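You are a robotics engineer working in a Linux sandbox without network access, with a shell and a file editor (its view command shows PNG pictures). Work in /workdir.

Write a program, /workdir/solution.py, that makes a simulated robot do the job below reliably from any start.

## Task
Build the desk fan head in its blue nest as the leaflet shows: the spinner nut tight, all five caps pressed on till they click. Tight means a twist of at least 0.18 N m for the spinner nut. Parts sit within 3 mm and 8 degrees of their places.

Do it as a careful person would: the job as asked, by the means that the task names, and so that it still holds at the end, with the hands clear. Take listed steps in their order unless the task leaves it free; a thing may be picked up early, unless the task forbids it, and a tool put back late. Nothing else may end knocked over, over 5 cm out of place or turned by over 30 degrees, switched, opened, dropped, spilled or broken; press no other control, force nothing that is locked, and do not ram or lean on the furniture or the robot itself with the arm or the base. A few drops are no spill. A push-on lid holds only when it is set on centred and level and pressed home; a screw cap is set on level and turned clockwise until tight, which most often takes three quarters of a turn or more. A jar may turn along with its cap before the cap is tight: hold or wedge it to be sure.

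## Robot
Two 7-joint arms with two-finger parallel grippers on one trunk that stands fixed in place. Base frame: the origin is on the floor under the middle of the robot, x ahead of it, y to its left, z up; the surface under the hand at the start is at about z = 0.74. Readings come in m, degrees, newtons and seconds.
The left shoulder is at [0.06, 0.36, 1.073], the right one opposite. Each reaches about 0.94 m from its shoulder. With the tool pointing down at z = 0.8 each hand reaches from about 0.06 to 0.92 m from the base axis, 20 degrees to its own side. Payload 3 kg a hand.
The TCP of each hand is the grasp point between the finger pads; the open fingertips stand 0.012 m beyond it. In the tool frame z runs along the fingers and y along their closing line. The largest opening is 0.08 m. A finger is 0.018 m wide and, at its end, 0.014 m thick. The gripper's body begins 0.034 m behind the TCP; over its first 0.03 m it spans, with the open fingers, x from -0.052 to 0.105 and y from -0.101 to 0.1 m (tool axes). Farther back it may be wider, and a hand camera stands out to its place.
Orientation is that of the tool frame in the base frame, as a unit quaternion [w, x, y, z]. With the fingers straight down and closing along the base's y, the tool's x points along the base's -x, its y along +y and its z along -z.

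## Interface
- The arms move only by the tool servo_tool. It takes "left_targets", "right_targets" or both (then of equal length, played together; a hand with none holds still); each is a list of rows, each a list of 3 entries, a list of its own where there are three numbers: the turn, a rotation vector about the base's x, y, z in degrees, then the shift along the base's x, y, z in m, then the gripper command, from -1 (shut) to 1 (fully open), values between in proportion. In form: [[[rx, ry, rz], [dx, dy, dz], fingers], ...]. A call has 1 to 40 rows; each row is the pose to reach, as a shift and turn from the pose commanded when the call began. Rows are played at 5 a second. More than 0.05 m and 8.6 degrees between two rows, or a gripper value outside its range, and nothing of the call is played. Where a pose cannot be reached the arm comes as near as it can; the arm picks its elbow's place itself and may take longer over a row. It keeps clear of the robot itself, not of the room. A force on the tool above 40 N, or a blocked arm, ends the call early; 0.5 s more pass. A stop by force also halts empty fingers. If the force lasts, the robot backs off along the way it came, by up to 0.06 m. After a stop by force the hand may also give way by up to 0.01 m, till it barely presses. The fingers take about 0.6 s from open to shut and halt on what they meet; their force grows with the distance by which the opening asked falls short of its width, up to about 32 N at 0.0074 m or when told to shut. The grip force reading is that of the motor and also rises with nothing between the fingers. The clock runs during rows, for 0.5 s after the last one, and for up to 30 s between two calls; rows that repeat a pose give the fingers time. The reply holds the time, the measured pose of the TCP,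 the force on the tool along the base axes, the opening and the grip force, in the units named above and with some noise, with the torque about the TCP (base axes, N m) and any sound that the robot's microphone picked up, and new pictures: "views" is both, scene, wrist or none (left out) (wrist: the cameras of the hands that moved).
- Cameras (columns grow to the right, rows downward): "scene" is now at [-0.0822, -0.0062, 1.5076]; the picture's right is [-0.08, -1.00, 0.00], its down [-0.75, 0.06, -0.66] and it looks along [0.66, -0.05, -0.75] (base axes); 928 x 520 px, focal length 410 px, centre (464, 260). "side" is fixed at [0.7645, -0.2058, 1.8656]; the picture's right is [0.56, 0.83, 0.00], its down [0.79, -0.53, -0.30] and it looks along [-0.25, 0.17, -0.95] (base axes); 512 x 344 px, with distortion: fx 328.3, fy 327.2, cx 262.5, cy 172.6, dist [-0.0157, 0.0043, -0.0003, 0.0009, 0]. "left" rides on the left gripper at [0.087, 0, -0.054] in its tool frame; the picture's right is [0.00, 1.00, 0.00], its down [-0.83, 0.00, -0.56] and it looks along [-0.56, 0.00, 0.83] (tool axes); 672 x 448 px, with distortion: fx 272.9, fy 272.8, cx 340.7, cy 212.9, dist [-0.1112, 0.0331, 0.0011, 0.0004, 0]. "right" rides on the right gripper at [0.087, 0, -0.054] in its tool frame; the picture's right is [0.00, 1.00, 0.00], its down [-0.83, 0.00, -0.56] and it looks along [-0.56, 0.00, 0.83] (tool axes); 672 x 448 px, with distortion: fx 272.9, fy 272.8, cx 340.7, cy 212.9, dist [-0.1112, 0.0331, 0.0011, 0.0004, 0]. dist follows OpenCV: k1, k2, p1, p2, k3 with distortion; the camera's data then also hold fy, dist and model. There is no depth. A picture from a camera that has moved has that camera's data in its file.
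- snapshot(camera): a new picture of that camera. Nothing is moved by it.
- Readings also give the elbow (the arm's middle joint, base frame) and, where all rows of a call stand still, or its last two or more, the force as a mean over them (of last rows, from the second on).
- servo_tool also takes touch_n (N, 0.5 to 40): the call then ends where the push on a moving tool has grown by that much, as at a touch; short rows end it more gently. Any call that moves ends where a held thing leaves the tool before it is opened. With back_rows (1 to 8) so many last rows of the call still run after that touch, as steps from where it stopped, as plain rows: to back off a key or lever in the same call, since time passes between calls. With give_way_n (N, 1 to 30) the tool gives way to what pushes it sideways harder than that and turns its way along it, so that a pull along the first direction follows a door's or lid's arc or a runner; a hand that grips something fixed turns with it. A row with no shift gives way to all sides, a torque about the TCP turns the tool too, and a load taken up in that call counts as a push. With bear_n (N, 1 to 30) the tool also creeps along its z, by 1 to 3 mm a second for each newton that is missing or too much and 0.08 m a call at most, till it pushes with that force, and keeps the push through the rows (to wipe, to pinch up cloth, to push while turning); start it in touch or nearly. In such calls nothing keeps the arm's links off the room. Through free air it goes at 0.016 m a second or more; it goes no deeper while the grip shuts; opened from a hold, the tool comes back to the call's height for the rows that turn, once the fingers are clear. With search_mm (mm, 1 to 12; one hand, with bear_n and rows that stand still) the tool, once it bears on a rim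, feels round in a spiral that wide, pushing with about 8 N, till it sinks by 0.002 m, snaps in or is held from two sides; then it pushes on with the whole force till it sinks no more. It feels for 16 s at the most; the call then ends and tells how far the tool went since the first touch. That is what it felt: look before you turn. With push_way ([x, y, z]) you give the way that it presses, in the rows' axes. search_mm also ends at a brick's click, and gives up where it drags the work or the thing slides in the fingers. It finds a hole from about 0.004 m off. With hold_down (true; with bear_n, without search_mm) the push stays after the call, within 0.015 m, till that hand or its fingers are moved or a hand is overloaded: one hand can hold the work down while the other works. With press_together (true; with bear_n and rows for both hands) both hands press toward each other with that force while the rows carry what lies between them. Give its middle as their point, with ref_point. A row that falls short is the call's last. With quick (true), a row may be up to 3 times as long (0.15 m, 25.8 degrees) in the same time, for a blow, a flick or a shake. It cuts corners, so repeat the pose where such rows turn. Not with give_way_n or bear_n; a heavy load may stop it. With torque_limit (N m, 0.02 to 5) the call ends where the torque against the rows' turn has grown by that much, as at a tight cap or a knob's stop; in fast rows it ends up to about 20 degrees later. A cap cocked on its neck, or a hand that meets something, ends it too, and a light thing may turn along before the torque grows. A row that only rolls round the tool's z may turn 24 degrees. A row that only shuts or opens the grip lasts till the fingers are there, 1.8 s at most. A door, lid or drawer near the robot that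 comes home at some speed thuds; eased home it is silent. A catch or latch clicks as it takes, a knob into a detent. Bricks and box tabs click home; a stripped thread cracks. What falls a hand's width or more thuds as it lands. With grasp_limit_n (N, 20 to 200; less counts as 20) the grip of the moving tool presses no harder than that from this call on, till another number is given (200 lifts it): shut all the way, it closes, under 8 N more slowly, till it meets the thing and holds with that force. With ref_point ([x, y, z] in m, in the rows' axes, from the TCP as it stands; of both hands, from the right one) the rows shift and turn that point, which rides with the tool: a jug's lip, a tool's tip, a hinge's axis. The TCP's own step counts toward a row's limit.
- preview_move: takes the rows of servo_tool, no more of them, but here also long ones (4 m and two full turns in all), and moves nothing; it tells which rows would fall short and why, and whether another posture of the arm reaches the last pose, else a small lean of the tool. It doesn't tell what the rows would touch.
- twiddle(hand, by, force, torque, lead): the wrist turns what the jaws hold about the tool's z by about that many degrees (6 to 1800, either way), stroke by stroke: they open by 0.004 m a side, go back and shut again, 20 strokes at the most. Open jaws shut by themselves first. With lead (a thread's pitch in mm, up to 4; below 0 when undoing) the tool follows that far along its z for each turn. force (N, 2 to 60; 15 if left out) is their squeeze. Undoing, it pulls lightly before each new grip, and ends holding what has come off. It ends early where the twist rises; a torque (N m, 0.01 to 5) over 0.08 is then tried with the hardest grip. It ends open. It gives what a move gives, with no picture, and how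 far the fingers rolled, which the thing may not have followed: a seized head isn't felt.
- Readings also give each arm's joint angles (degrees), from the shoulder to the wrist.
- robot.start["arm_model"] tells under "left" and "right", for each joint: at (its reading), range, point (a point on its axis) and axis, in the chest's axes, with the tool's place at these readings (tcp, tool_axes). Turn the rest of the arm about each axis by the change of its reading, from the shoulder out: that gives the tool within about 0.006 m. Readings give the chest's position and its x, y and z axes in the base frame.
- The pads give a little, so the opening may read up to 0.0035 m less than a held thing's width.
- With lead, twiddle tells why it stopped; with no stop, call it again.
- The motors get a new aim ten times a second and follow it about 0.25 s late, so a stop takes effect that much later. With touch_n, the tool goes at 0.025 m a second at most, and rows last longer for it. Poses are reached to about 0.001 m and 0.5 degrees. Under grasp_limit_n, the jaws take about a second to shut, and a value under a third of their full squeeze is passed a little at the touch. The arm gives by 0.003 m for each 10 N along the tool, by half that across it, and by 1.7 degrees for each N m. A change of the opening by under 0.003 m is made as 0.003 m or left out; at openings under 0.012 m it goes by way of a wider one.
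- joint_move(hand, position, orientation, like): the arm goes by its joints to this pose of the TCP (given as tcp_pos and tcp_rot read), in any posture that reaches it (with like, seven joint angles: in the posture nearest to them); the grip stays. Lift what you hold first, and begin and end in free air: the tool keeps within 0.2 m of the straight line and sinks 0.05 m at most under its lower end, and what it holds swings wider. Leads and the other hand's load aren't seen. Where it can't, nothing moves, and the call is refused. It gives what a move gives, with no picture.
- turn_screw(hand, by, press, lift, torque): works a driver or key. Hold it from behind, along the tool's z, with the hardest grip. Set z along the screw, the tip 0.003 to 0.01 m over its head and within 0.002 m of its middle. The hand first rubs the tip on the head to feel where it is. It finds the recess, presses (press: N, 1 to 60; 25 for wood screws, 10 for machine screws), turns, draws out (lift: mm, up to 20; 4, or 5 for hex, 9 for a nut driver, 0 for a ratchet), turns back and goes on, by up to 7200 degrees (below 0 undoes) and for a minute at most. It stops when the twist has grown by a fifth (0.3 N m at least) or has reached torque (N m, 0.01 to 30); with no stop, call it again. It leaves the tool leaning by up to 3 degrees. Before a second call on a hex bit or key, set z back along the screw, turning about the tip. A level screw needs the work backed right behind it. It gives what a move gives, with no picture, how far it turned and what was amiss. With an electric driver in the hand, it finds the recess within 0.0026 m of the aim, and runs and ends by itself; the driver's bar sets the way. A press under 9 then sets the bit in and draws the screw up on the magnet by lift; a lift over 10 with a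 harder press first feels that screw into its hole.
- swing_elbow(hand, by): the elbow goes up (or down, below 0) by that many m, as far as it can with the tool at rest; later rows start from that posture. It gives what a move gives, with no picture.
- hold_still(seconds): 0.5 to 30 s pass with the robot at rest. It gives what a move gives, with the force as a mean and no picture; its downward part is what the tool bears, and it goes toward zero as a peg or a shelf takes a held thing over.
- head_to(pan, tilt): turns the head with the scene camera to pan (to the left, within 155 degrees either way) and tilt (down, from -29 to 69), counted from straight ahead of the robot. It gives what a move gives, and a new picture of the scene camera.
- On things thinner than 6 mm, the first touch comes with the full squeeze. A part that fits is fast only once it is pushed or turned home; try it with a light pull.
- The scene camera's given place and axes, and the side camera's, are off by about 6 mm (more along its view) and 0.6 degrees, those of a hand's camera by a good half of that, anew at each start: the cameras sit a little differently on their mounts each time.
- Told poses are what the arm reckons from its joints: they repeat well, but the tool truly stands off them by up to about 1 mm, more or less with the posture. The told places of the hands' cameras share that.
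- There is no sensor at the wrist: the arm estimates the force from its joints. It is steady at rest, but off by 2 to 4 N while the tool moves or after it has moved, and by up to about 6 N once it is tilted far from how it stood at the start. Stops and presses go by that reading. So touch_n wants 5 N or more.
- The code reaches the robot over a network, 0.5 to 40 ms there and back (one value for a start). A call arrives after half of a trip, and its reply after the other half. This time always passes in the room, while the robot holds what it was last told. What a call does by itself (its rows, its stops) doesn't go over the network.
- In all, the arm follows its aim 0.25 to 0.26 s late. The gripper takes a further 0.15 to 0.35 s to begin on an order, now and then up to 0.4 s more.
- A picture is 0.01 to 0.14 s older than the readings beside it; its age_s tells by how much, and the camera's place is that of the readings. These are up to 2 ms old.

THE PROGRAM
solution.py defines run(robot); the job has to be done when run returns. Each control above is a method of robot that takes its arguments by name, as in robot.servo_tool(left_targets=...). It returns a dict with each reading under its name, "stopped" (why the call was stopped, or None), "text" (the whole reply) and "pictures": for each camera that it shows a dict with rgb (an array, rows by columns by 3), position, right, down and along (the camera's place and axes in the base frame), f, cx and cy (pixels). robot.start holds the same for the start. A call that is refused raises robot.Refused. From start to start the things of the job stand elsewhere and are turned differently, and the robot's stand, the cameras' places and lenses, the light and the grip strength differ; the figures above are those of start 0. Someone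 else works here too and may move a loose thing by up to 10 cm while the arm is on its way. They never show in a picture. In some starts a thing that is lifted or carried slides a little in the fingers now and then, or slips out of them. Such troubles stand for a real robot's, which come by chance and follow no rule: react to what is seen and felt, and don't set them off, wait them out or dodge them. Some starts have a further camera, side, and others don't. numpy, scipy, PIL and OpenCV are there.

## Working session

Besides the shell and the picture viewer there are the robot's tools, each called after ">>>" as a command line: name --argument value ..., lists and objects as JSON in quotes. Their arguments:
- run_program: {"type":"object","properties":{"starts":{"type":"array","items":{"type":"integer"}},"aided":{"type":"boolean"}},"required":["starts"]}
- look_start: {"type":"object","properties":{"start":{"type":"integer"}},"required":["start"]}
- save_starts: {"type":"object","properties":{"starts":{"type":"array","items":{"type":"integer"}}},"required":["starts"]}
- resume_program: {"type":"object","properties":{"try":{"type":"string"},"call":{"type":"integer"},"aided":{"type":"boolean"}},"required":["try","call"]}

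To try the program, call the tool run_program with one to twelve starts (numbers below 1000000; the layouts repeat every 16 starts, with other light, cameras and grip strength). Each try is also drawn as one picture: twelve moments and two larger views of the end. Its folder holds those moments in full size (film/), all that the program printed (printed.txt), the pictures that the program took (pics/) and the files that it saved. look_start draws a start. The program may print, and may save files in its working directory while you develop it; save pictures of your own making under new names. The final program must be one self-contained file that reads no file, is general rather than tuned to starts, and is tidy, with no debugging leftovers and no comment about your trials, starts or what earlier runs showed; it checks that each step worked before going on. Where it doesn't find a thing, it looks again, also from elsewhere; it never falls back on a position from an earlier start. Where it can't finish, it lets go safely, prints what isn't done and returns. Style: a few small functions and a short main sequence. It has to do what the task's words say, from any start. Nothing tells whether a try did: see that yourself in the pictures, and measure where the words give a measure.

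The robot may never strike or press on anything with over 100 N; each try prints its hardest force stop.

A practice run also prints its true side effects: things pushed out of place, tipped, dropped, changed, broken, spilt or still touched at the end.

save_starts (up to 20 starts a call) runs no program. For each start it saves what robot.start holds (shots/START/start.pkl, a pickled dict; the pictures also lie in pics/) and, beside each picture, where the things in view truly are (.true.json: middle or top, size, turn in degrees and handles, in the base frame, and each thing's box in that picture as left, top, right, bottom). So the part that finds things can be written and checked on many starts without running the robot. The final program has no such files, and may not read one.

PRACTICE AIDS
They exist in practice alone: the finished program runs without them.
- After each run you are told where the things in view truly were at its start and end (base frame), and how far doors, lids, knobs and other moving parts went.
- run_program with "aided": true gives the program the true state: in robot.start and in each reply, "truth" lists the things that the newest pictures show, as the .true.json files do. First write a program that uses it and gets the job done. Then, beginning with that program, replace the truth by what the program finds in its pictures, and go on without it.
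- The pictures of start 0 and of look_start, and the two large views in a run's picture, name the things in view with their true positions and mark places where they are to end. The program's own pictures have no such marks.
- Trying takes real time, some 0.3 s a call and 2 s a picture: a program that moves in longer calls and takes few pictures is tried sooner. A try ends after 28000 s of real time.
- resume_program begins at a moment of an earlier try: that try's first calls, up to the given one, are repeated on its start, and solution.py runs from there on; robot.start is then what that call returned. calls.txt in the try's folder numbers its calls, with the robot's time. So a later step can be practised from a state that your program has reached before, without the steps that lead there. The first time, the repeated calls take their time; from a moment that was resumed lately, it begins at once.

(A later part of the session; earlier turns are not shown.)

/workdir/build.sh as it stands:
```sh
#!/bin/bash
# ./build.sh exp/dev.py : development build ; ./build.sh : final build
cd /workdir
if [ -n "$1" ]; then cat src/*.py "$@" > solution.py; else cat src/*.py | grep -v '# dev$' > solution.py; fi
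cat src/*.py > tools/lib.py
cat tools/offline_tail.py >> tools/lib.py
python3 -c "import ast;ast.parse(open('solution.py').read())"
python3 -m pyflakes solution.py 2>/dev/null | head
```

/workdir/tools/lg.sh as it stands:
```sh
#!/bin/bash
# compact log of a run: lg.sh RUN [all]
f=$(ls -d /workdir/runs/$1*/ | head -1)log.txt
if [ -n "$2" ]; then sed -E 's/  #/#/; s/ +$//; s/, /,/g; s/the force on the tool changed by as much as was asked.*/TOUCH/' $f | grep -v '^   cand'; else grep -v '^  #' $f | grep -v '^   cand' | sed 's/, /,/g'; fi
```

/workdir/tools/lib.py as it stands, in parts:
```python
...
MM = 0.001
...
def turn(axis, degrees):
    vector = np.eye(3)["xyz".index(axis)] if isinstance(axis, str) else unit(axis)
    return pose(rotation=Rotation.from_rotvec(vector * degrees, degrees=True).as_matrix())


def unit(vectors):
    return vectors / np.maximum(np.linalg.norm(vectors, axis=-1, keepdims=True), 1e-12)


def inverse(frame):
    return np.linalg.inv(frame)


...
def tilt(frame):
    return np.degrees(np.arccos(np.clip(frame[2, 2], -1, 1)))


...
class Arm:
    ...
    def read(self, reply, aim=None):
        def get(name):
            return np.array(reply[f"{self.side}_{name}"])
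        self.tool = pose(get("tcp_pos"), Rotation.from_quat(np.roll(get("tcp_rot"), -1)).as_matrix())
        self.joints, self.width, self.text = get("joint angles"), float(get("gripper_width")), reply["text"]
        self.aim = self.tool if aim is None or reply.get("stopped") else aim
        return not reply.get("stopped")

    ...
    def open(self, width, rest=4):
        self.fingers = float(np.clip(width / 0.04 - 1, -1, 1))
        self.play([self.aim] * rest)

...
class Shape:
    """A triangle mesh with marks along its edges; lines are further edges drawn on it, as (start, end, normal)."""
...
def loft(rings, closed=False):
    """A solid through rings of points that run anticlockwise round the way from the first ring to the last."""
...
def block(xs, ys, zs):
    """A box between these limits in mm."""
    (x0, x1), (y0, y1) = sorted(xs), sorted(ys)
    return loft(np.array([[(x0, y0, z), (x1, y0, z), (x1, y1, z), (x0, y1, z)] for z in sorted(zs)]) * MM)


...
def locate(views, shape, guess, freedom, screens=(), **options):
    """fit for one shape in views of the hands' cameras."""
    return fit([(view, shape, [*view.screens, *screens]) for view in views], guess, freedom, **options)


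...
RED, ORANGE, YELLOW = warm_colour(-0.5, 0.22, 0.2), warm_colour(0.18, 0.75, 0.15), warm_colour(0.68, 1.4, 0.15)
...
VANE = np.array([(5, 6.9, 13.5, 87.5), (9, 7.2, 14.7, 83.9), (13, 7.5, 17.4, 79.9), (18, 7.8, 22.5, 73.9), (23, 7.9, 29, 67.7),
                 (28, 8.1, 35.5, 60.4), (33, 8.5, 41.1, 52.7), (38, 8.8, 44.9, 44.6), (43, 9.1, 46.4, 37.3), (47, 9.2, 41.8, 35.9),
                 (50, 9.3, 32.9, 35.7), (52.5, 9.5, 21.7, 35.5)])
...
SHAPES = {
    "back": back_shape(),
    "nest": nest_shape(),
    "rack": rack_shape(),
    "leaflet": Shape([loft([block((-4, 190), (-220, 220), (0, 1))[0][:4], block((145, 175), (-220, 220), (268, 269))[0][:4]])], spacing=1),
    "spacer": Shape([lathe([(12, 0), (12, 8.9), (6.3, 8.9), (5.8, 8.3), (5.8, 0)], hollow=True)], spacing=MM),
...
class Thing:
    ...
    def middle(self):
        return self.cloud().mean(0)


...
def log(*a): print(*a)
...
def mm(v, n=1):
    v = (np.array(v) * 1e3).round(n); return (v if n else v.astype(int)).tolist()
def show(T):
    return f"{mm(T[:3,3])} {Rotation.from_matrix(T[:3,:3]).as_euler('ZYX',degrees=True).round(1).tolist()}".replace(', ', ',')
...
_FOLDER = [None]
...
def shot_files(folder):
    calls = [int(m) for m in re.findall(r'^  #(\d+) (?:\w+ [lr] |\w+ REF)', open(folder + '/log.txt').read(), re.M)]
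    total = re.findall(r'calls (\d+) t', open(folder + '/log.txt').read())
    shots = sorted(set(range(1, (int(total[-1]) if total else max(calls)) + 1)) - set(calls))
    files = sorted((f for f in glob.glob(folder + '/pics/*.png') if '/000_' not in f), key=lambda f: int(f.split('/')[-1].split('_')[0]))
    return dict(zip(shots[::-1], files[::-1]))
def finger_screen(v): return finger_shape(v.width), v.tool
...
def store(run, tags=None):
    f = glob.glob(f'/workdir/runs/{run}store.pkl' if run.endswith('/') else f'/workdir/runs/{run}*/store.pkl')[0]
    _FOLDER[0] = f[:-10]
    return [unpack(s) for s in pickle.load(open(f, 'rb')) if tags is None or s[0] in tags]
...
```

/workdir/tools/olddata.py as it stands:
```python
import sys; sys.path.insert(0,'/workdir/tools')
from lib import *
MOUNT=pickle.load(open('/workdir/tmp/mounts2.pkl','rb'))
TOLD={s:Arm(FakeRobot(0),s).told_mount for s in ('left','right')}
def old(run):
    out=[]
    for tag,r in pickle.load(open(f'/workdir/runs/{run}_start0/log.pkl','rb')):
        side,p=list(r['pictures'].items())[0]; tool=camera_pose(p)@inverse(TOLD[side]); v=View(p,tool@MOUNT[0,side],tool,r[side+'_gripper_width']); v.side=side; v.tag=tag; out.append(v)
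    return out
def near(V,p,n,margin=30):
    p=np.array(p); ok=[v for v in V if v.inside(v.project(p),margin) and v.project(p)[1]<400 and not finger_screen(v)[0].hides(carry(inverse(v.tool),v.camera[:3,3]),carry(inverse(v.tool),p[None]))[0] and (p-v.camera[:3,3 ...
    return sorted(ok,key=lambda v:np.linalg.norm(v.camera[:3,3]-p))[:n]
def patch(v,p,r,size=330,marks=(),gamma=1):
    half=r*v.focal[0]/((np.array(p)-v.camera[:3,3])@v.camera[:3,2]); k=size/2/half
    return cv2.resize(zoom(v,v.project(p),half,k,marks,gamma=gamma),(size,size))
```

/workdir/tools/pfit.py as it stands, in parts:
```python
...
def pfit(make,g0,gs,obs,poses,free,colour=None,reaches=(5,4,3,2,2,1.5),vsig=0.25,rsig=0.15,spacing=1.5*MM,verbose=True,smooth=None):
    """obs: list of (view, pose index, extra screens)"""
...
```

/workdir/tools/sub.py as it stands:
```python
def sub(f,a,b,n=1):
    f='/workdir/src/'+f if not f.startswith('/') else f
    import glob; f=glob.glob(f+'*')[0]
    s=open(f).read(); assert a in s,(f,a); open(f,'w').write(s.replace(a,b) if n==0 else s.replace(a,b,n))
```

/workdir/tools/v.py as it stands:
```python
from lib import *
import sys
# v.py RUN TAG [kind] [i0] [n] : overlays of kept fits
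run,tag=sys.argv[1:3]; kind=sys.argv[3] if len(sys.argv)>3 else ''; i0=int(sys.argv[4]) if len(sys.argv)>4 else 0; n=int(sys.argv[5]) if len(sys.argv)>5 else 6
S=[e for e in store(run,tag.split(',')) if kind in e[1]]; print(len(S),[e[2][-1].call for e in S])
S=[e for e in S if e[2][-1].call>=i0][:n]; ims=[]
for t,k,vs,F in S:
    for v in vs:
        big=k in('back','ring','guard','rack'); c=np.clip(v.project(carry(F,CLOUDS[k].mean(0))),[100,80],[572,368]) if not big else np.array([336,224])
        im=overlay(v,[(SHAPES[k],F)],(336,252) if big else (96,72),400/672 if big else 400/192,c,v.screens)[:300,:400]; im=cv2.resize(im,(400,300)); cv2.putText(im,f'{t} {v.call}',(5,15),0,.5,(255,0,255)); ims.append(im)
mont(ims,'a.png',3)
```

View /workdir/start0/pics/000_scene.png

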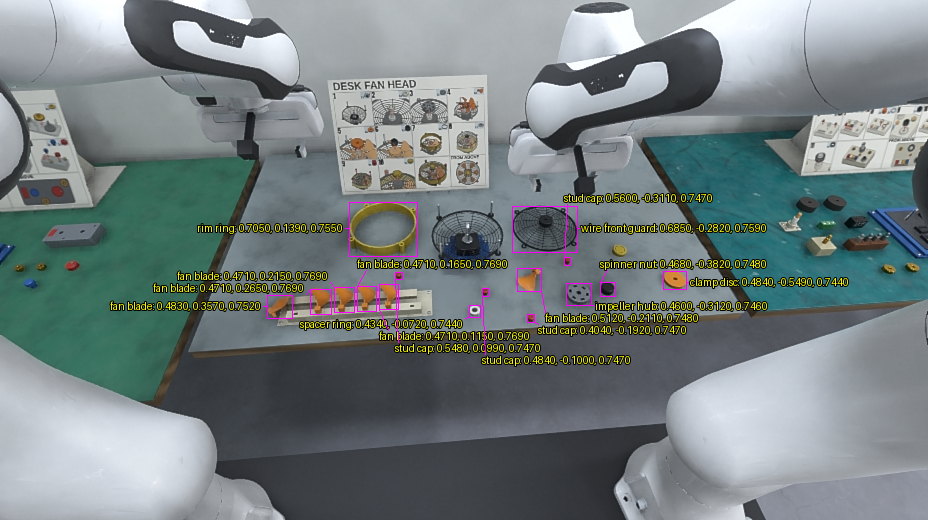

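```bash
cd /workdir; ./build.sh exp/dev.py; cd tools; cat > b2.py <<'EOF'
from lib import *
import sys
for run in ('029_start0','029_start3','028_start0'):
    S=store(run,['load','see','seated','base'])
    prev=None
    for t,k,vs,F in S:
        if k!='blade' or t!='load': continue
        v=vs[0]; rel=inverse(v.tool)@F
        G,a=locate([v],SHAPES['blade'],F,(4,0.3,4,1,4,1),pivot=v.tool,reaches=(4,3,2,2,2,2))
        print(run,v.call,'tcp',show(inverse(rel)),'loose',show(inverse(F)@G),round(a,2))
EOF
python3 b2.py
```

```text
029_start0 131 tcp [9.9,0.1,17.5] [-179.7,-0.1,179.9] loose [-1.0,-0.0,1.2] [-0.4,1.1,-0.3] 0.51
029_start0 141 tcp [10.1,0.1,17.1] [-179.4,0.8,179.8] loose [-0.4,-0.0,0.3] [-0.2,0.2,-0.2] 0.55
029_start0 167 tcp [9.2,-0.1,17.5] [-179.8,0.4,179.9] loose [-1.3,0.0,1.0] [-0.0,0.4,-0.1] 0.65
029_start0 177 tcp [9.8,-0.1,17.3] [-179.9,-0.1,179.7] loose [-0.9,0.0,1.0] [0.3,0.4,-0.2] 0.59
029_start0 203 tcp [9.3,0.0,17.7] [-179.7,0.3,179.9] loose [-0.6,-0.0,0.4] [-0.1,0.1,-0.4] 0.72
029_start0 213 tcp [9.8,0.0,17.4] [-179.5,0.2,179.8] loose [-0.7,-0.0,0.6] [-0.2,0.4,-0.2] 0.58
029_start0 240 tcp [8.6,-0.1,17.7] [-179.8,0.3,179.7] loose [-1.4,-0.1,1.0] [-0.1,0.4,-0.3] 0.61
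029_start0 250 tcp [9.4,0.0,17.4] [-179.4,0.3,179.7] loose [-0.5,-0.0,0.4] [-0.2,0.3,-0.2] 0.55
029_start0 312 tcp [-0.1,0.2,10.0] [-178.7,7.5,-178.8] loose [-0.9,0.1,0.4] [-1.0,0.9,0.4] 0.5
029_start0 315 tcp [-0.0,0.1,9.9] [-178.6,7.6,-178.7] loose [-2.1,0.0,0.8] [-0.4,0.6,0.0] 0.43
029_start0 325 tcp [0.1,0.2,10.0] [-178.1,8.0,-178.6] loose [-1.2,0.0,0.4] [-0.6,0.5,-0.2] 0.44
029_start0 355 tcp [9.7,-0.0,17.6] [179.8,-0.3,179.9] loose [-0.2,-0.0,0.2] [-0.1,0.1,-0.2] 0.62
029_start0 365 tcp [9.7,0.0,17.5] [180.0,0.1,179.9] loose [-0.0,-0.0,-0.0] [-0.4,0.3,-0.2] 0.66
029_start0 426 tcp [5.2,-0.2,10.3] [-179.5,5.1,-179.4] loose [0.3,0.0,-0.3] [-0.2,0.0,0.3] 0.48
029_start0 429 tcp [5.5,-0.2,10.2] [-179.5,4.9,-179.4] loose [-0.5,0.0,0.2] [-0.0,0.1,-0.1] 0.59
029_start0 439 tcp [5.0,-0.0,10.6] [-179.5,5.5,-179.5] loose [1.0,-0.0,-0.6] [-0.5,0.0,0.1] 0.52
029_start0 469 tcp [10.5,-0.1,17.2] [179.9,0.1,179.7] loose [-0.5,-0.1,0.4] [-0.1,0.1,-0.7] 0.71
029_start0 479 tcp [10.8,-0.1,17.1] [-179.9,0.1,179.4] loose [-0.3,-0.0,0.2] [-0.2,0.1,-0.3] 0.69
029_start3 164 tcp [9.4,0.2,17.1] [-179.4,-0.3,-179.6] loose [-1.2,-0.0,1.0] [-0.5,0.9,-0.1] 0.52
029_start3 174 tcp [10.0,0.1,16.8] [-179.7,-0.7,-179.7] loose [-1.0,-0.1,0.9] [0.1,0.4,-0.3] 0.71
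029_start3 201 tcp [8.6,0.1,17.3] [-179.8,0.8,179.8] loose [-0.9,-0.1,0.6] [-0.5,0.5,-0.4] 0.56
029_start3 211 tcp [9.1,0.0,17.3] [-179.8,0.7,179.5] loose [-0.4,-0.1,0.3] [-0.2,0.2,-0.4] 0.57
029_start3 240 tcp [5.1,-0.0,11.2] [-179.6,4.0,-179.5] loose [0.8,-0.1,-0.6] [-1.5,1.0,0.4] 0.58
029_start3 243 tcp [5.1,0.1,11.3] [-179.2,4.2,-179.2] loose [0.4,-0.0,-0.4] [-1.1,0.7,0.1] 0.59
029_start3 253 tcp [5.1,0.2,11.4] [-178.8,4.9,-179.2] loose [-0.2,-0.0,0.1] [-0.4,0.2,-0.1] 0.78
029_start3 282 tcp [9.8,-0.0,17.5] [179.8,0.3,179.4] loose [-0.7,-0.1,0.5] [-0.3,0.3,-0.6] 0.69
029_start3 292 tcp [10.2,-0.1,17.6] [179.9,-0.2,179.1] loose [-0.8,-0.1,0.4] [-0.3,0.3,-0.3] 0.78
029_start3 354 tcp [-7.4,0.2,6.0] [-179.8,17.3,-179.8] loose [-4.5,0.0,0.7] [-0.6,0.5,0.2] 0.61
029_start3 357 tcp [-6.8,-0.1,6.0] [179.5,16.6,-179.9] loose [-3.6,-0.1,0.6] [-0.1,0.3,-0.3] 0.63
029_start3 457 tcp [1.8,0.1,9.2] [-179.7,8.2,179.9] loose [-0.5,-0.0,0.3] [-0.3,0.4,-0.3] 0.42
029_start3 460 tcp [1.9,0.2,9.1] [-179.7,8.4,179.5] loose [-1.3,-0.1,0.6] [-0.3,0.3,-0.4] 0.52
029_start3 470 tcp [2.0,0.1,9.4] [-179.8,8.1,179.4] loose [0.2,0.0,-0.1] [0.0,-0.2,-0.1] 0.57
029_start3 499 tcp [8.8,0.1,16.9] [-179.7,0.6,179.4] loose [-0.8,-0.1,0.6] [-0.5,0.4,-0.8] 0.53
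029_start3 509 tcp [9.3,0.1,16.6] [-179.7,0.9,179.2] loose [-0.6,-0.1,0.5] [-0.1,0.2,-0.5] 0.54
028_start0 18 tcp [-0.2,0.2,10.7] [-178.4,7.1,-178.9] loose [-1.1,0.1,0.4] [-0.9,0.8,0.3] 0.51
028_start0 41 tcp [-3.8,0.2,11.3] [-178.9,4.9,-179.7] loose [-0.5,0.1,0.2] [-0.5,0.4,0.2] 0.43
028_start0 64 tcp [3.0,0.1,10.8] [-179.4,7.6,-179.1] loose [-0.5,0.1,0.2] [-0.4,0.4,0.1] 0.5
028_start0 103 tcp [7.6,0.0,11.3] [-178.8,4.2,-179.0] loose [-0.2,0.0,0.0] [-0.7,0.5,0.3] 0.59
028_start0 142 tcp [-14.6,0.4,7.8] [179.5,12.0,180.0] loose [-5.2,0.4,3.7] [0.8,2.4,0.5] 0.58
028_start0 165 tcp [0.7,-0.1,10.8] [-179.6,6.7,-179.1] loose [-0.4,0.1,0.2] [-0.2,0.4,0.5] 0.58
028_start0 188 tcp [-3.5,0.1,9.0] [-179.7,9.2,-179.4] loose [-1.5,0.1,0.6] [0.3,0.2,0.2] 0.55
028_start0 211 tcp [-1.0,-0.0,10.4] [-179.6,4.7,-179.0] loose [-0.9,0.1,0.5] [-0.3,0.6,0.3] 0.51
028_start0 234 tcp [2.8,0.1,9.9] [-179.5,7.5,-178.8] loose [-0.7,0.2,0.3] [-0.2,0.3,0.4] 0.55
028_start0 257 tcp [-3.3,-1.7,13.7] [-178.5,3.0,-179.8] loose [-2.0,-0.5,0.7] [-1.9,1.8,-0.1] 0.4
028_start0 280 tcp [-0.6,0.1,11.2] [-179.8,5.3,179.9] loose [0.2,0.0,-0.1] [-0.5,0.1,-0.4] 0.54
028_start0 303 tcp [-0.9,0.2,10.2] [-179.4,7.0,-178.8] loose [-0.6,0.1,0.3] [-0.2,0.2,0.6] 0.57
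028_start0 326 tcp [2.3,0.1,11.9] [-178.9,4.0,-178.9] loose [-0.1,0.1,-0.0] [-0.6,0.4,0.3] 0.58
028_start0 349 tcp [-9.7,0.2,10.0] [179.7,7.5,179.7] loose [-3.0,-0.0,1.1] [0.0,0.5,-0.3] 0.66
028_start0 372 tcp [4.1,0.0,10.3] [-178.9,8.2,-178.9] loose [-0.3,0.0,0.1] [-0.2,0.3,0.4] 0.53
028_start0 395 tcp [-8.9,-2.0,10.8] [179.9,10.4,179.8] loose [3.7,0.2,-1.1] [0.9,-1.3,-0.1] 0.15
028_start0 418 tcp [-6.4,0.2,12.8] [-179.7,7.0,179.7] loose [1.3,0.1,-0.5] [-0.4,0.0,0.1] 0.53
028_start0 441 tcp [-3.2,-0.2,9.7] [-179.6,6.2,-179.3] loose [-1.8,0.1,0.9] [-0.2,0.9,0.6] 0.59
028_start0 464 tcp [-12.0,0.0,8.2] [-179.8,11.7,-179.2] loose [-8.5,0.0,2.3] [-0.5,1.5,0.1] 0.67
028_start0 503 tcp [2.8,0.1,11.1] [-178.5,3.9,-179.4] loose [-0.0,0.1,-0.0] [-0.4,0.3,0.2] 0.6
028_start0 526 tcp [-0.1,-1.6,10.8] [-178.8,4.6,-179.3] loose [-1.3,-1.2,0.7] [0.2,1.0,-0.9] 0.56
028_start0 549 tcp [-1.9,0.0,10.5] [-179.7,6.3,-179.2] loose [-1.3,0.1,1.0] [-0.1,1.1,0.2] 0.6
028_start0 572 tcp [-5.6,-0.2,10.1] [-179.4,4.3,-179.4] loose [-0.3,0.1,0.1] [0.1,0.1,0.5] 0.53
028_start0 595 tcp [-0.6,-0.0,11.2] [179.8,4.4,179.2] loose [-0.2,-0.0,0.1] [-0.2,0.1,-0.5] 0.45
028_start0 618 tcp [-10.4,-0.1,8.9] [180.0,16.0,-179.8] loose [0.0,-0.0,0.2] [-0.0,0.2,0.0] 0.03
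028_start0 641 tcp [2.5,-0.1,10.1] [-179.7,7.0,-179.2] loose [-1.0,0.1,0.5] [0.1,0.2,0.4] 0.61
028_start0 664 tcp [-13.0,-1.7,8.5] [-178.8,10.4,-179.6] loose [-4.5,-0.3,1.2] [-0.6,1.3,0.5] 0.51
028_start0 687 tcp [-3.0,0.1,10.0] [-179.3,6.2,-179.0] loose [0.2,-0.0,-0.3] [-1.1,0.7,0.6] 0.51
028_start0 710 tcp [-6.8,0.2,11.3] [-179.4,5.8,-180.0] loose [-1.1,0.0,0.7] [-0.4,0.7,-0.2] 0.45
028_start0 733 tcp [2.7,-0.1,10.6] [-179.2,3.7,-179.5] loose [-0.4,0.1,0.2] [-0.3,0.3,-0.0] 0.52
028_start0 756 tcp [-4.0,-0.2,10.3] [-179.4,4.8,-179.7] loose [-0.7,0.1,0.5] [0.0,0.4,0.4] 0.59
028_start0 779 tcp [4.7,-0.2,9.4] [179.9,6.5,-179.8] loose [-0.8,0.1,0.5] [0.5,-0.1,0.4] 0.6
028_start0 802 tcp [-11.9,-1.4,8.3] [-179.0,11.6,-179.8] loose [-7.9,-1.0,4.2] [-0.5,4.0,-0.6] 0.6
028_start0 825 tcp [3.7,-0.2,11.3] [-179.6,5.5,-179.4] loose [-0.3,0.0,0.2] [0.0,0.1,0.2] 0.57
028_start0 848 tcp [5.2,-0.1,10.8] [-179.6,5.9,179.9] loose [-0.5,-0.0,0.2] [-0.3,0.3,-0.3] 0.59
028_start0 871 tcp [1.0,-0.2,10.4] [-179.5,4.6,-179.4] loose [-0.2,0.1,0.1] [-0.1,0.1,0.1] 0.63
028_start0 894 tcp [-5.7,-0.1,9.8] [-179.8,5.2,-179.3] loose [-1.0,0.0,0.8] [-0.4,1.6,0.6] 0.62
028_start0 917 tcp [3.5,-0.1,11.4] [-179.7,3.4,-179.3] loose [-0.1,0.1,0.1] [-0.2,0.1,0.2] 0.57
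028_start0 940 tcp [-4.8,-1.5,10.6] [-178.6,5.6,-180.0] loose [0.0,-0.1,-0.1] [-0.3,0.4,0.0] 0.53
028_start0 963 tcp [-6.8,-0.2,9.7] [-179.4,7.8,-179.5] loose [-4.5,0.1,1.6] [-0.4,1.2,0.7] 0.64
028_start0 986 tcp [-0.4,-0.2,10.7] [-179.3,5.5,-179.4] loose [-0.4,0.0,0.2] [0.0,0.2,0.4] 0.65
028_start0 1020 tcp [-3.4,-0.3,10.5] [-179.5,5.9,-179.5] loose [-0.7,-0.0,0.3] [0.0,0.4,0.6] 0.58
028_start0 1038 tcp [0.4,0.4,10.5] [-178.9,10.2,-179.9] loose [0.3,-0.0,-0.2] [-0.6,0.3,0.0] 0.5
028_start0 1056 tcp [-0.2,-1.4,10.1] [-179.0,6.0,-179.2] loose [-2.5,-1.0,1.7] [-0.1,1.9,-0.7] 0.45
```

```bash
cd /workdir/tools; cat pfit.py; echo ------; cat m7.py | head -50; python3 v.py 029_start3 load blade 160 6
```

```text
from olddata import *
import lib
def all_edges(vertices,faces):
    corners = vertices[faces]; normals = unit(np.cross(corners[:, 1] - corners[:, 0], corners[:, 2] - corners[:, 0]))
    owners = {(face[k - 1], face[k]): i for i, face in enumerate(faces.tolist()) for k in range(3)}
    a, b, f, s = np.array([(a, b, i, owners[b, a]) for (a, b), i in owners.items() if a < b and (b, a) in owners]).T
    return a,b,f,s
class PShape(Shape):
    """marks as fixed blends of the vertices, so that they follow the parameters"""
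    def __init__(s,pieces,lines=(),colour=None,spacing=1.5*MM):
        Shape.__init__(s,pieces,lines,colour,spacing); A=[];B=[];n=0
        for v,f in pieces:
            a,b,i,j=all_edges(v,f); c=v[f]; N=unit(np.cross(c[:,1]-c[:,0],c[:,2]-c[:,0])); k=(N[i]*N[j]).sum(1)<1-1e-7; A+=list(a[k]+n); B+=list(b[k]+n); n+=len(v)
        for l in lines: A.append(n); B.append(n+1); n+=2
        V=verts(pieces,lines); A=np.array(A); B=np.array(B); cnt=np.maximum(np.round(np.linalg.norm(V[A]-V[B],axis=1)/spacing),1).astype(int)
        o=np.repeat(np.arange(len(A)),cnt); s.sh=((np.concatenate([np.arange(c) for c in cnt])+.5)/cnt[o])[:,None]; s.A,s.B=A[o],B[o]
    def at(s,V): return V[s.A]*(1-s.sh)+V[s.B]*s.sh
def verts(pieces,lines=()): return np.concatenate([v for v,f in pieces]+[np.array([a,b]) for a,b,n in lines])
def pfit(make,g0,gs,obs,poses,free,colour=None,reaches=(5,4,3,2,2,1.5),vsig=0.25,rsig=0.15,spacing=1.5*MM,verbose=True,smooth=None):
    """obs: list of (view, pose index, extra screens)"""
    g0=np.array(g0,float); ng=len(g0); npz=len(poses); nv=len(obs); free=np.broadcast_to(np.array(free,float),(npz,6))
    sig=np.maximum(np.r_[np.broadcast_to(gs,ng),(free*np.r_[[MM]*3,[np.pi/180]*3]).ravel(),np.tile([vsig*MM]*3+[np.radians(rsig)]*3,nv)],1e-7); x=np.zeros(len(sig))
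    def frame(x,i): j=obs[i][1]; C=obs[i][0].tool; return C@nudge(x[ng+6*npz+6*i:][:6])@inverse(C)@poses[j]@nudge(x[ng+6*j:][:6])
    for reach in reaches:
        S=PShape(*make(g0+x[:ng]),colour=colour,spacing=spacing); V0=verts(*make(g0+x[:ng])); M0=S.at(V0); dM=[(S.at(verts(*make(g0+x[:ng]+e*1e-3)))-M0)/1e-3 for e in np.eye(ng)]
        R=[];J=[];W=[]
        for i,(v,j,scr) in enumerate(obs):
            F=frame(x,i); ch,px,ac,ol,w=edge_marks(v,S,F,[finger_screen(v)]+list(scr))
            if not len(ch): continue
            off,cl=find_edges(v,px,ac,reach,colour,ol); Ji=np.zeros((len(ch),len(x))); d=lambda P:((v.project(P)-px)*ac).sum(1)
            for k in range(ng): Ji[:,k]=d(carry(F,M0[ch]+dM[k][ch]*1e-3))/1e-3
            for k in list(range(ng+6*j,ng+6*j+6))+list(range(ng+6*npz+6*i,ng+6*npz+6*i+6)):
                y=x.copy(); y[k]+=1e-6; Ji[:,k]=d(carry(frame(y,i),M0[ch]))/1e-6
            R.append(-off);J.append(Ji);W.append(w*cl)
        r=np.concatenate(R);J=np.concatenate(J);W=np.concatenate(W); st=np.zeros(len(x))
        for tol in reach*np.array([1,.5,.3,.3]):
            w=W/(1+((r+J@st)/tol)**2)**2/(.4*reach)**2; H=J.T@(J*w[:,None])+np.diag(sig**-2); b=J.T@(w*r)+x/sig**2
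            if smooth is not None: H[:ng,:ng]+=smooth.T@smooth; b[:ng]+=smooth.T@smooth@(g0+x[:ng])
            st=-np.linalg.solve(H,b)
        x+=st
    P=[poses[j]@nudge(x[ng+6*j:][:6]) for j in range(npz)]
    if verbose:
        print('g',(g0+x[:ng]).round(2).tolist(),'med',np.median(abs(r+J@st)[W>.3]).round(2),'viewdev',(x[ng+6*npz:].reshape(-1,6).std(0)*np.r_[[1e3]*3,[57.3]*3]).round(2))
        for p in P[:3]: print('   ',show(p))
    return g0+x[:ng],P,[frame(x,i) for i in range(nv)],Shape(*make(g0+x[:ng]),spacing=spacing)
def pov(v,S,F,r,size=280,c=(0,0,0),gamma=1):
    ch,px,ac,ol,w=edge_marks(v,S,F,[finger_screen(v)]); return patch(v,carry(F,c),r,size,[(px[ol],(0,255,0)),(px[~ol],(0,200,255))],gamma)
------
from pfit import *
V=old('005')+old('006')+old('004')
p=(0.4476,0.065,0.762)
vs=[v for v in near(V,p,8) if np.linalg.norm(v.camera[:3,3]-p)<.3]; print([(v.camera[:3,3]-p).round(2) for v in vs])
def rack(g):
    a,b,x0,x1=g
    return [],drawn_loop([(-a,-b,0),(a,-b,0),(a,b,0),(-a,b,0)])+[(np.array([x,-20,0])*MM,np.array([x,20,0])*MM,(0,0,1)) for x in (x0,x1)]
g,P,F,S=pfit(rack,[2.9,4.4,-9.3,9.3],.7,[(v,0,[]) for v in vs],[shift(*p)],(1,1,1,0,0,.3),reaches=(4,3,2,2,2,1.5),spacing=MM)
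16 [164, 174, 201, 211, 240, 243, 253, 282, 292, 354, 357, 457, 460, 470, 499, 509]
```

View /workdir/tmp/a.png

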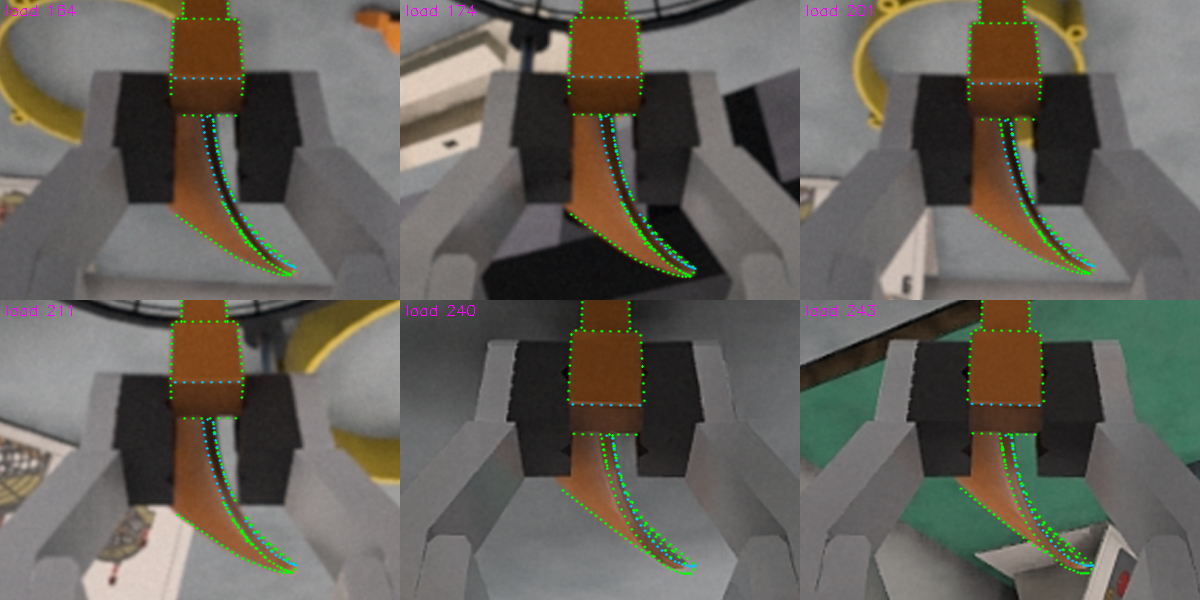

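```bash
cd /workdir/tools; cat > b3.py <<'EOF'
from lib import *
import lib, sys
src=open('pfit.py').read().replace('from olddata import *','').replace('import lib\n','')
exec(src)
V0=VANE.copy()
def make(g):
    bx,by,bz,px,py,pz,th=g[:7]; V=V0.copy(); V[:,1:]+=g[8:].reshape(-1,3); V[-3:,0]+=g[7]*np.array([.3,.7,1])
    rings=[]
    for x,z,chord,pitch in V:
        _,along,normal=turn('x',pitch)[:3,:3].T
        m=np.array([x,0,z])+np.outer(np.linspace(-.5,.5,5),chord*along); rings.append(np.r_[m-th*normal,m[::-1]+th*normal]*MM)
    return [block((-bx,bx),(-by,by),(0,bz)),block((-px,px),(-py,py),(-pz,0)),loft(rings)],[]
g0=np.r_[4.85,5.84,13.5,2.75,4.25,9.8,.88,0,np.zeros(36)]; gs=np.r_[[.5]*6,.2,1,np.tile([.5,1.5,2],12)]
obs=[];P=[];free=[]
import re
for run in ('029_start0','029_start3'):
    S=store(run,['load','see','state'])
    txt=open(lib._FOLDER[0]+'/log.txt').read()
    calls={int(n):np.array(eval(p))*MM for n,p in re.findall(r'^  #(\d+) \w+ [lr] t\d+ p(\[.*?\])',txt,re.M)}
    for i,e in enumerate(S):
        if e[0]=='state': rack=[f for k,f in e[2] if k=='rack'][0]
        if e[0]=='see' and e[1]=='blade':
            F=e[3]
            if locate(e[2],SHAPES['blade'],F,(1,1,1,1,1,1),reaches=(2,))[1]<.5: continue
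            if run=='029_start3' and e[2][0].call>620 : continue
            j=len(P); P.append(F); free.append((1,1,1,2,2,2))
            obs+=[(v,j,[(SHAPES['rack'],rack)]) for v in e[2]]
            if tilt(F)<10 and S[i+1][0]=='load':
                # chain: the tool pose at the shut
                n=S[i+1][2][0].call; shut=calls[n-3]
                for l in S[i+1:i+3]:
                    v=l[2][0]; mount=inverse(v.tool)@v.camera
                    T=S[i+1][2][0].tool.copy(); T[:3,3]=shut
                    rel=inverse(v.tool)@l[3]; 
                    print(run,n,show(inverse(F)@T@rel))
                    v.rgb; v.tool=T; v.camera=T@mount; v.screens=[finger_screen(v)]
                    obs.append((v,j,[]))
print(len(P),len(obs))
D=np.zeros((30,44))
for r in range(10):
    for c,w in enumerate((3,1,.7)):
        D[3*r+c,8+3*r+c],D[3*r+c,8+3*r+3+c],D[3*r+c,8+3*r+6+c]=w,-2*w,w
g,PP,FF,S=pfit(make,g0,gs,obs,P,np.array(free),ORANGE,reaches=(3,2,2,1.5,1.5,1.5,1.5),smooth=D,vsig=.25,rsig=.2,spacing=MM)
print(g[:8].round(2)); V=V0.copy(); V[:,1:]+=g[8:].reshape(-1,3); V[-3:,0]+=g[7]*np.array([.3,.7,1]); print([tuple(r) for r in V.round(1).tolist()])
for a,b in zip(P,PP): print(show(inverse(a)@b))
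EOF
time python3 b3.py
```

```text
029_start0 131 [-0.5,-0.2,0.3] [-0.3,-0.1,-0.1]
029_start0 131 [-0.9,-0.2,0.8] [-0.6,0.7,-0.3]
029_start0 167 [-0.4,-0.1,0.3] [0.0,0.4,-0.1]
029_start0 167 [-0.9,-0.1,0.4] [0.1,-0.1,-0.3]
029_start0 203 [-0.2,-0.1,0.1] [-0.1,0.3,-0.2]
029_start0 203 [-0.7,-0.1,0.5] [-0.2,0.2,-0.4]
029_start0 240 [-0.1,-0.1,0.3] [0.0,0.3,-0.2]
029_start0 240 [-0.8,-0.1,0.5] [-0.4,0.2,-0.2]
029_start0 355 [-0.1,-0.0,0.0] [0.5,-0.2,-0.1]
029_start0 355 [-0.3,-0.1,0.2] [0.2,0.1,-0.1]
029_start0 469 [-0.7,-0.1,-0.1] [-0.1,0.2,-0.5]
029_start0 469 [-1.1,-0.1,0.1] [-0.2,0.2,-0.7]
029_start3 164 [-0.1,-0.5,0.3] [-0.4,-0.4,0.1]
029_start3 164 [-0.5,-0.5,0.5] [-0.1,-0.8,0.0]
029_start3 201 [-0.1,-0.5,0.4] [-0.2,0.7,-0.1]
029_start3 201 [-0.5,-0.5,0.4] [-0.3,0.6,-0.4]
029_start3 282 [-0.6,-0.3,0.3] [0.1,0.5,-0.6]
029_start3 282 [-0.8,-0.3,0.0] [0.1,-0.0,-0.8]
029_start3 499 [0.0,-0.1,0.3] [-0.1,0.5,-0.5]
029_start3 499 [-0.6,-0.1,0.7] [-0.1,0.8,-0.7]
22 86
g [4.86, 5.87, 13.74, 2.9, 4.3, 9.84, 0.81, 0.62, 0.27, 0.34, 0.4, 0.14, 0.23, 0.54, 0.03, 0.04, 0.4, 0.07, -0.07, 0.31, 0.28, -0.28, -0.02, 0.38, -0.19, 0.31, 0.33, 0.0, 0.51, 0.3, 0.1, 0.25, 0.36, 0.08, 0.32, 0.43, 0.14, -0.03, 0.39, -0.99, 0.37, 0.61, -3.57, 0.22] med 0.2 viewdev [0.09 0.12 0.11 0.06 0.07 0.06]
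    [448.0,265.3,762.8] [-0.2,2.2,-2.6]
    [448.0,215.3,762.7] [-0.1,2.1,-2.3]
    [448.1,165.4,762.6] [-0.2,2.1,-2.4]
[ 4.86  5.87 13.74  2.9   4.3   9.84  0.81  0.62]
[(5.0, 7.2, 13.8, 87.9), (9.0, 7.3, 14.9, 84.4), (13.0, 7.5, 17.4, 80.3), (18.0, 7.9, 22.4, 74.2), (23.0, 8.2, 28.7, 67.7), (28.0, 8.5, 35.3, 60.7), (33.0, 8.8, 41.1, 53.2), (38.0, 9.1, 45.0, 44.9), (43.0, 9.5, 46.5, 37.6), (47.2, 9.6, 41.9, 35.9), (50.4, 9.7, 31.9, 36.1), (53.1, 10.1, 18.1, 35.7)]
[-0.4,-0.1,0.3] [0.1,0.7,-0.5]
[-0.3,-0.1,0.1] [0.2,0.6,-0.3]
[-0.1,-0.1,-0.1] [0.1,0.6,-0.5]
[-0.3,-0.1,0.2] [0.0,0.6,-0.4]
[-0.2,-0.1,0.1] [0.2,0.5,-0.4]
[0.0,-0.0,-0.2] [0.3,0.4,-0.2]
[-0.1,-0.0,0.2] [0.2,0.8,-0.4]
[-0.1,0.2,-0.3] [0.1,0.2,-0.1]
[-0.1,-0.0,0.0] [0.2,0.4,-0.4]
[-0.2,-0.1,-0.4] [0.0,0.4,-0.5]
[-0.3,-0.2,0.1] [0.2,0.1,-0.1]
[-0.2,-0.4,0.0] [0.2,0.8,-0.6]
[0.1,0.1,-0.3] [0.3,0.3,-0.0]
[-0.3,-0.2,0.0] [0.2,0.8,-0.6]
[-0.2,0.2,-0.4] [-0.1,-0.0,0.2]
[-0.1,-0.1,-0.1] [0.3,0.4,0.0]
[0.2,0.2,-0.3] [0.2,0.3,-0.0]
[-0.0,-0.1,-0.2] [0.2,0.4,-0.4]
[-0.1,-0.1,0.1] [0.2,0.8,-0.8]
[0.2,-0.3,0.2] [0.1,0.2,0.2]
[0.2,-0.1,0.1] [-0.1,0.2,0.0]
[0.1,0.0,-0.0] [-0.1,0.1,0.3]
real	0m15.507s
user	0m20.541s
sys	0m1.735s
```

```bash
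cd /workdir/tools; sed -i '/^D=np.zeros/,$d' b3.py; sed -i 's/^\( *\)print(run,n,show.*$/\1pass/' b3.py; cat >> b3.py <<'EOF'
V0=np.array([(5.0, 7.2, 13.8, 87.9), (9.0, 7.3, 14.9, 84.4), (13.0, 7.5, 17.4, 80.3), (18.0, 7.9, 22.4, 74.2), (23.0, 8.2, 28.7, 67.7), (28.0, 8.5, 35.3, 60.7), (33.0, 8.8, 41.1, 53.2), (38.0, 9.1, 45.0, 44.9), (43.0, 9.5, 46.5, 37.6), (47.2, 9.6, 41.9, 35.9), (50.4, 9.7, 31.9, 36.1), (53.1, 10.1, 18.1, 35.7)])
UP={('029_start3',253):-1.9,('029_start3',470):-1.6}
for head in ([4.86,5.87,13.74,2.9,4.3,9.84,.81,0],[5,6,14,2.9,4.4,9.84,.85,0],[4.95,5.95,13.9,2.9,4.35,9.9,.85,0]):
    S=Shape(*make(np.r_[head,np.zeros(36)]),colour=ORANGE); out=[]
    for j in range(len(P)):
        vs=[o for o in obs if o[1]==j]; see=[o for o in vs if o[2]]; ld=[o for o in vs if not o[2]]
        if not ld: continue
        F,a=locate([o[0] for o in see],S,P[j],(3,3,3,6,6,6),see[0][2])
        for v,_,_ in ld:
            G,b=locate([v],S,F,(4,.3,4,1,4,1),pivot=v.tool,reaches=(4,3,2,2,2,2,2,2)); d=inverse(F)@G
            out.append(np.r_[d[:3,3]*1e3,Rotation.from_matrix(d[:3,:3]).as_euler('ZYX',degrees=True),a,b])
    out=np.array(out); print(head,'\n',out.mean(0).round(2),'\n',out.std(0).round(2))
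    for run in ('029_start0','029_start3'):
        for t,k,vs,F in store(run,['load']):
            if k=='blade' and (inverse(F)@vs[0].tool)[2,3]<.013:
                G,b=locate(vs,S,F,(4,.3,4,1,4,1),pivot=vs[0].tool,reaches=(4,3,2,2,2,2,2,2)); print('   ',run,vs[0].call,show(inverse(F)@G),round(b,2))
EOF
python3 b3.py; ./lg.sh 029_start0 | grep -B1 searched
```

```text
22 86
[4.86, 5.87, 13.74, 2.9, 4.3, 9.84, 0.81, 0] 
 [-0.32 -0.16  0.25 -0.14  0.06 -0.16  0.81  0.66] 
 [0.32 0.15 0.35 0.24 0.37 0.3  0.02 0.05]
    029_start0 312 [0.3,0.1,-0.4] [-0.6,0.9,0.5] 0.62
    029_start0 315 [-1.1,0.0,0.1] [-0.2,0.7,0.1] 0.51
    029_start0 325 [-0.1,0.0,-0.2] [-0.4,0.7,-0.2] 0.49
    029_start0 426 [1.4,0.0,-1.0] [0.2,0.0,0.3] 0.47
    029_start0 429 [0.7,-0.0,-0.6] [0.2,0.2,0.1] 0.57
    029_start0 439 [1.9,0.0,-1.2] [-0.3,0.1,0.3] 0.5
    029_start3 240 [2.0,-0.1,-1.5] [-1.2,1.0,0.6] 0.56
    029_start3 243 [0.6,-0.0,-0.8] [-1.0,1.1,0.2] 0.56
    029_start3 253 [0.7,0.0,-0.6] [-0.1,0.3,-0.0] 0.77
    029_start3 354 [-4.3,0.1,0.5] [-0.4,1.0,0.2] 0.65
    029_start3 357 [-3.1,-0.1,0.4] [0.1,0.6,-0.2] 0.66
    029_start3 457 [0.6,0.0,-0.4] [0.0,0.5,-0.3] 0.53
    029_start3 460 [-0.5,-0.0,-0.0] [-0.1,0.3,-0.4] 0.59
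    029_start3 470 [1.2,0.0,-0.7] [0.5,-0.1,0.1] 0.56
[5, 6, 14, 2.9, 4.4, 9.84, 0.85, 0] 
 [ 0.3  -0.2  -0.22 -0.12 -0.14 -0.15  0.79  0.66] 
 [0.37 0.13 0.42 0.23 0.34 0.27 0.03 0.05]
    029_start0 312 [1.1,0.0,-1.0] [-1.0,0.9,0.7] 0.53
    029_start0 315 [-0.5,-0.0,-0.3] [-0.2,0.5,0.4] 0.47
    029_start0 325 [0.8,-0.0,-0.9] [-0.7,0.6,-0.2] 0.5
    029_start0 426 [1.8,0.0,-1.3] [0.1,-0.1,0.4] 0.44
    029_start0 429 [1.4,0.0,-1.1] [0.1,0.0,0.1] 0.64
    029_start0 439 [2.0,-0.0,-1.4] [-0.1,-0.2,0.2] 0.48
    029_start3 240 [2.7,-0.1,-1.9] [-1.1,0.7,0.8] 0.55
    029_start3 243 [2.0,0.0,-1.7] [-1.0,0.7,0.4] 0.56
    029_start3 253 [1.3,0.1,-1.1] [-0.1,-0.0,0.2] 0.75
    029_start3 354 [-3.4,0.1,0.2] [-0.4,0.7,0.4] 0.64
    029_start3 357 [-1.9,-0.1,-0.0] [0.2,0.3,-0.0] 0.67
    029_start3 457 [1.4,0.0,-0.9] [-0.0,0.2,-0.2] 0.48
    029_start3 460 [0.0,-0.0,-0.4] [0.0,0.1,-0.2] 0.49
    029_start3 470 [1.8,-0.0,-1.2] [0.6,-0.5,0.1] 0.53
[4.95, 5.95, 13.9, 2.9, 4.35, 9.9, 0.85, 0] 
 [ 0.14 -0.19 -0.07 -0.1  -0.07 -0.19  0.8   0.65] 
 [0.33 0.14 0.38 0.23 0.34 0.27 0.03 0.05]
    029_start0 312 [1.0,0.0,-0.8] [-0.9,0.9,0.6] 0.51
    029_start0 315 [-0.6,-0.0,-0.1] [-0.2,0.6,0.3] 0.52
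    029_start0 325 [0.6,0.0,-0.7] [-0.6,0.6,-0.2] 0.49
    029_start0 426 [1.8,0.0,-1.2] [0.1,-0.0,0.3] 0.45
    029_start0 429 [1.2,0.0,-0.9] [0.0,0.1,0.1] 0.65
    029_start0 439 [2.2,0.0,-1.5] [-0.2,-0.1,0.3] 0.51
    029_start3 240 [2.5,-0.1,-1.8] [-1.1,0.8,0.7] 0.56
    029_start3 243 [1.2,-0.0,-1.2] [-1.1,1.0,0.3] 0.55
    029_start3 253 [1.2,0.1,-1.0] [-0.1,0.1,0.1] 0.75
    029_start3 354 [-3.6,0.1,0.3] [-0.5,0.9,0.3] 0.64
    029_start3 357 [-2.3,-0.1,0.1] [0.1,0.4,-0.1] 0.68
    029_start3 457 [1.2,0.0,-0.7] [-0.0,0.4,-0.2] 0.54
    029_start3 460 [-0.1,-0.0,-0.3] [-0.0,0.2,-0.2] 0.5
    029_start3 470 [1.8,0.0,-1.1] [0.5,-0.3,0.2] 0.55
  sink 6.2 [0.6,0.2]
  searched -0.8 [-0.8,-0.2]
--
  sink 7.6 [0.0,-0.3]
  searched -1.4 [-3.2,0.3]
```

```bash
cd /workdir; cat > tmp/ed1.py <<'EOF'
import sys; sys.path.insert(0,'/workdir/tools')
from sub import sub
sub('60', '''VANE = np.array([(5, 6.9, 13.5, 87.5), (9, 7.2, 14.7, 83.9), (13, 7.5, 17.4, 79.9), (18, 7.8, 22.5, 73.9), (23, 7.9, 29, 67.7),
                 (28, 8.1, 35.5, 60.4), (33, 8.5, 41.1, 52.7), (38, 8.8, 44.9, 44.6), (43, 9.1, 46.4, 37.3), (47, 9.2, 41.8, 35.9),
                 (50, 9.3, 32.9, 35.7), (52.5, 9.5, 21.7, 35.5)])''',
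'''VANE = np.array([(5, 7.2, 13.8, 87.9), (9, 7.3, 14.9, 84.4), (13, 7.5, 17.4, 80.3), (18, 7.9, 22.4, 74.2), (23, 8.2, 28.7, 67.7),
                 (28, 8.5, 35.3, 60.7), (33, 8.8, 41.1, 53.2), (38, 9.1, 45, 44.9), (43, 9.5, 46.5, 37.6), (47.2, 9.6, 41.9, 35.9),
                 (50.4, 9.7, 31.9, 36.1), (53.1, 10.1, 18.1, 35.7)])''')
sub('60','middle - 0.88 * normal, middle[::-1] + 0.88 * normal','middle - 0.85 * normal, middle[::-1] + 0.85 * normal')
sub('60','block((-4.85, 4.85), (-5.84, 5.84), (0, 13.5)), block((-2.75, 2.75), (-4.25, 4.25), (-9.8, 0))','block((-5, 5), (-6, 6), (0, 13.9)), block((-2.85, 2.85), (-4.35, 4.35), (-9.9, 0))')
EOF
python3 tmp/ed1.py; ./build.sh exp/dev.py; cd tools; cat > b4.py <<'EOF'
from lib import *
from scipy.spatial import ConvexHull
S=SHAPES['blade']; V=np.concatenate([p[0] for p in S.pieces])
t=S.triangles; vol=np.einsum('ij,ij->i',t[:,0],np.cross(t[:,1],t[:,2]))/6; com=(t.sum(1)/4*vol[:,None]).sum(0)/vol.sum(); print('com',mm(com),vol.sum()*1e6,'cm3')
def settle(u):
    u=unit(np.array(u,float))
    for _ in range(3000):
        p=V-com; h=p@u; w=np.exp(-(h-h.min())/5e-5); c=(p*w[:,None]).sum(0)/w.sum()
        g=c-(c@u)*u; u=unit(u+unit(g)*min(np.linalg.norm(g)*10,.004))
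    return u,-(p@u).min()
n=np.array([0,-.64,.77])
for pitch in (60,70,80,90,100,110):
    row=[]
    for roll in (0,10,20,30,40):
        # peg up, tip down by pitch, then tilted sideways by roll
        u=np.array([-np.sin(np.radians(pitch))*np.cos(np.radians(roll)),-np.sin(np.radians(roll)),-np.cos(np.radians(pitch))*np.cos(np.radians(roll))])
        e,h=settle(u); row.append(f'{n@u:5.2f}->{n@e:5.2f}')
    print(pitch,row)
EOF
python3 b4.py
```

```text
com [18.5, 0.0, 6.8] 4.947539967460801 cm3
60 ['-0.39->-1.00', '-0.27->-1.00', '-0.14->-1.00', '-0.01-> 0.78', ' 0.12-> 0.78']
70 ['-0.26->-1.00', '-0.15->-1.00', '-0.03-> 0.95', ' 0.09-> 0.95', ' 0.21-> 0.95']
80 ['-0.13->-1.00', '-0.02-> 0.95', ' 0.09-> 0.95', ' 0.20-> 0.95', ' 0.31-> 0.95']
90 ['-0.00-> 0.95', ' 0.11-> 0.95', ' 0.22-> 0.95', ' 0.32-> 0.95', ' 0.41-> 0.95']
100 [' 0.13-> 0.95', ' 0.24-> 0.95', ' 0.34-> 0.95', ' 0.44-> 0.95', ' 0.51-> 0.95']
110 [' 0.26-> 0.95', ' 0.37-> 0.95', ' 0.47-> 0.95', ' 0.55-> 0.95', ' 0.61-> 0.95']
```

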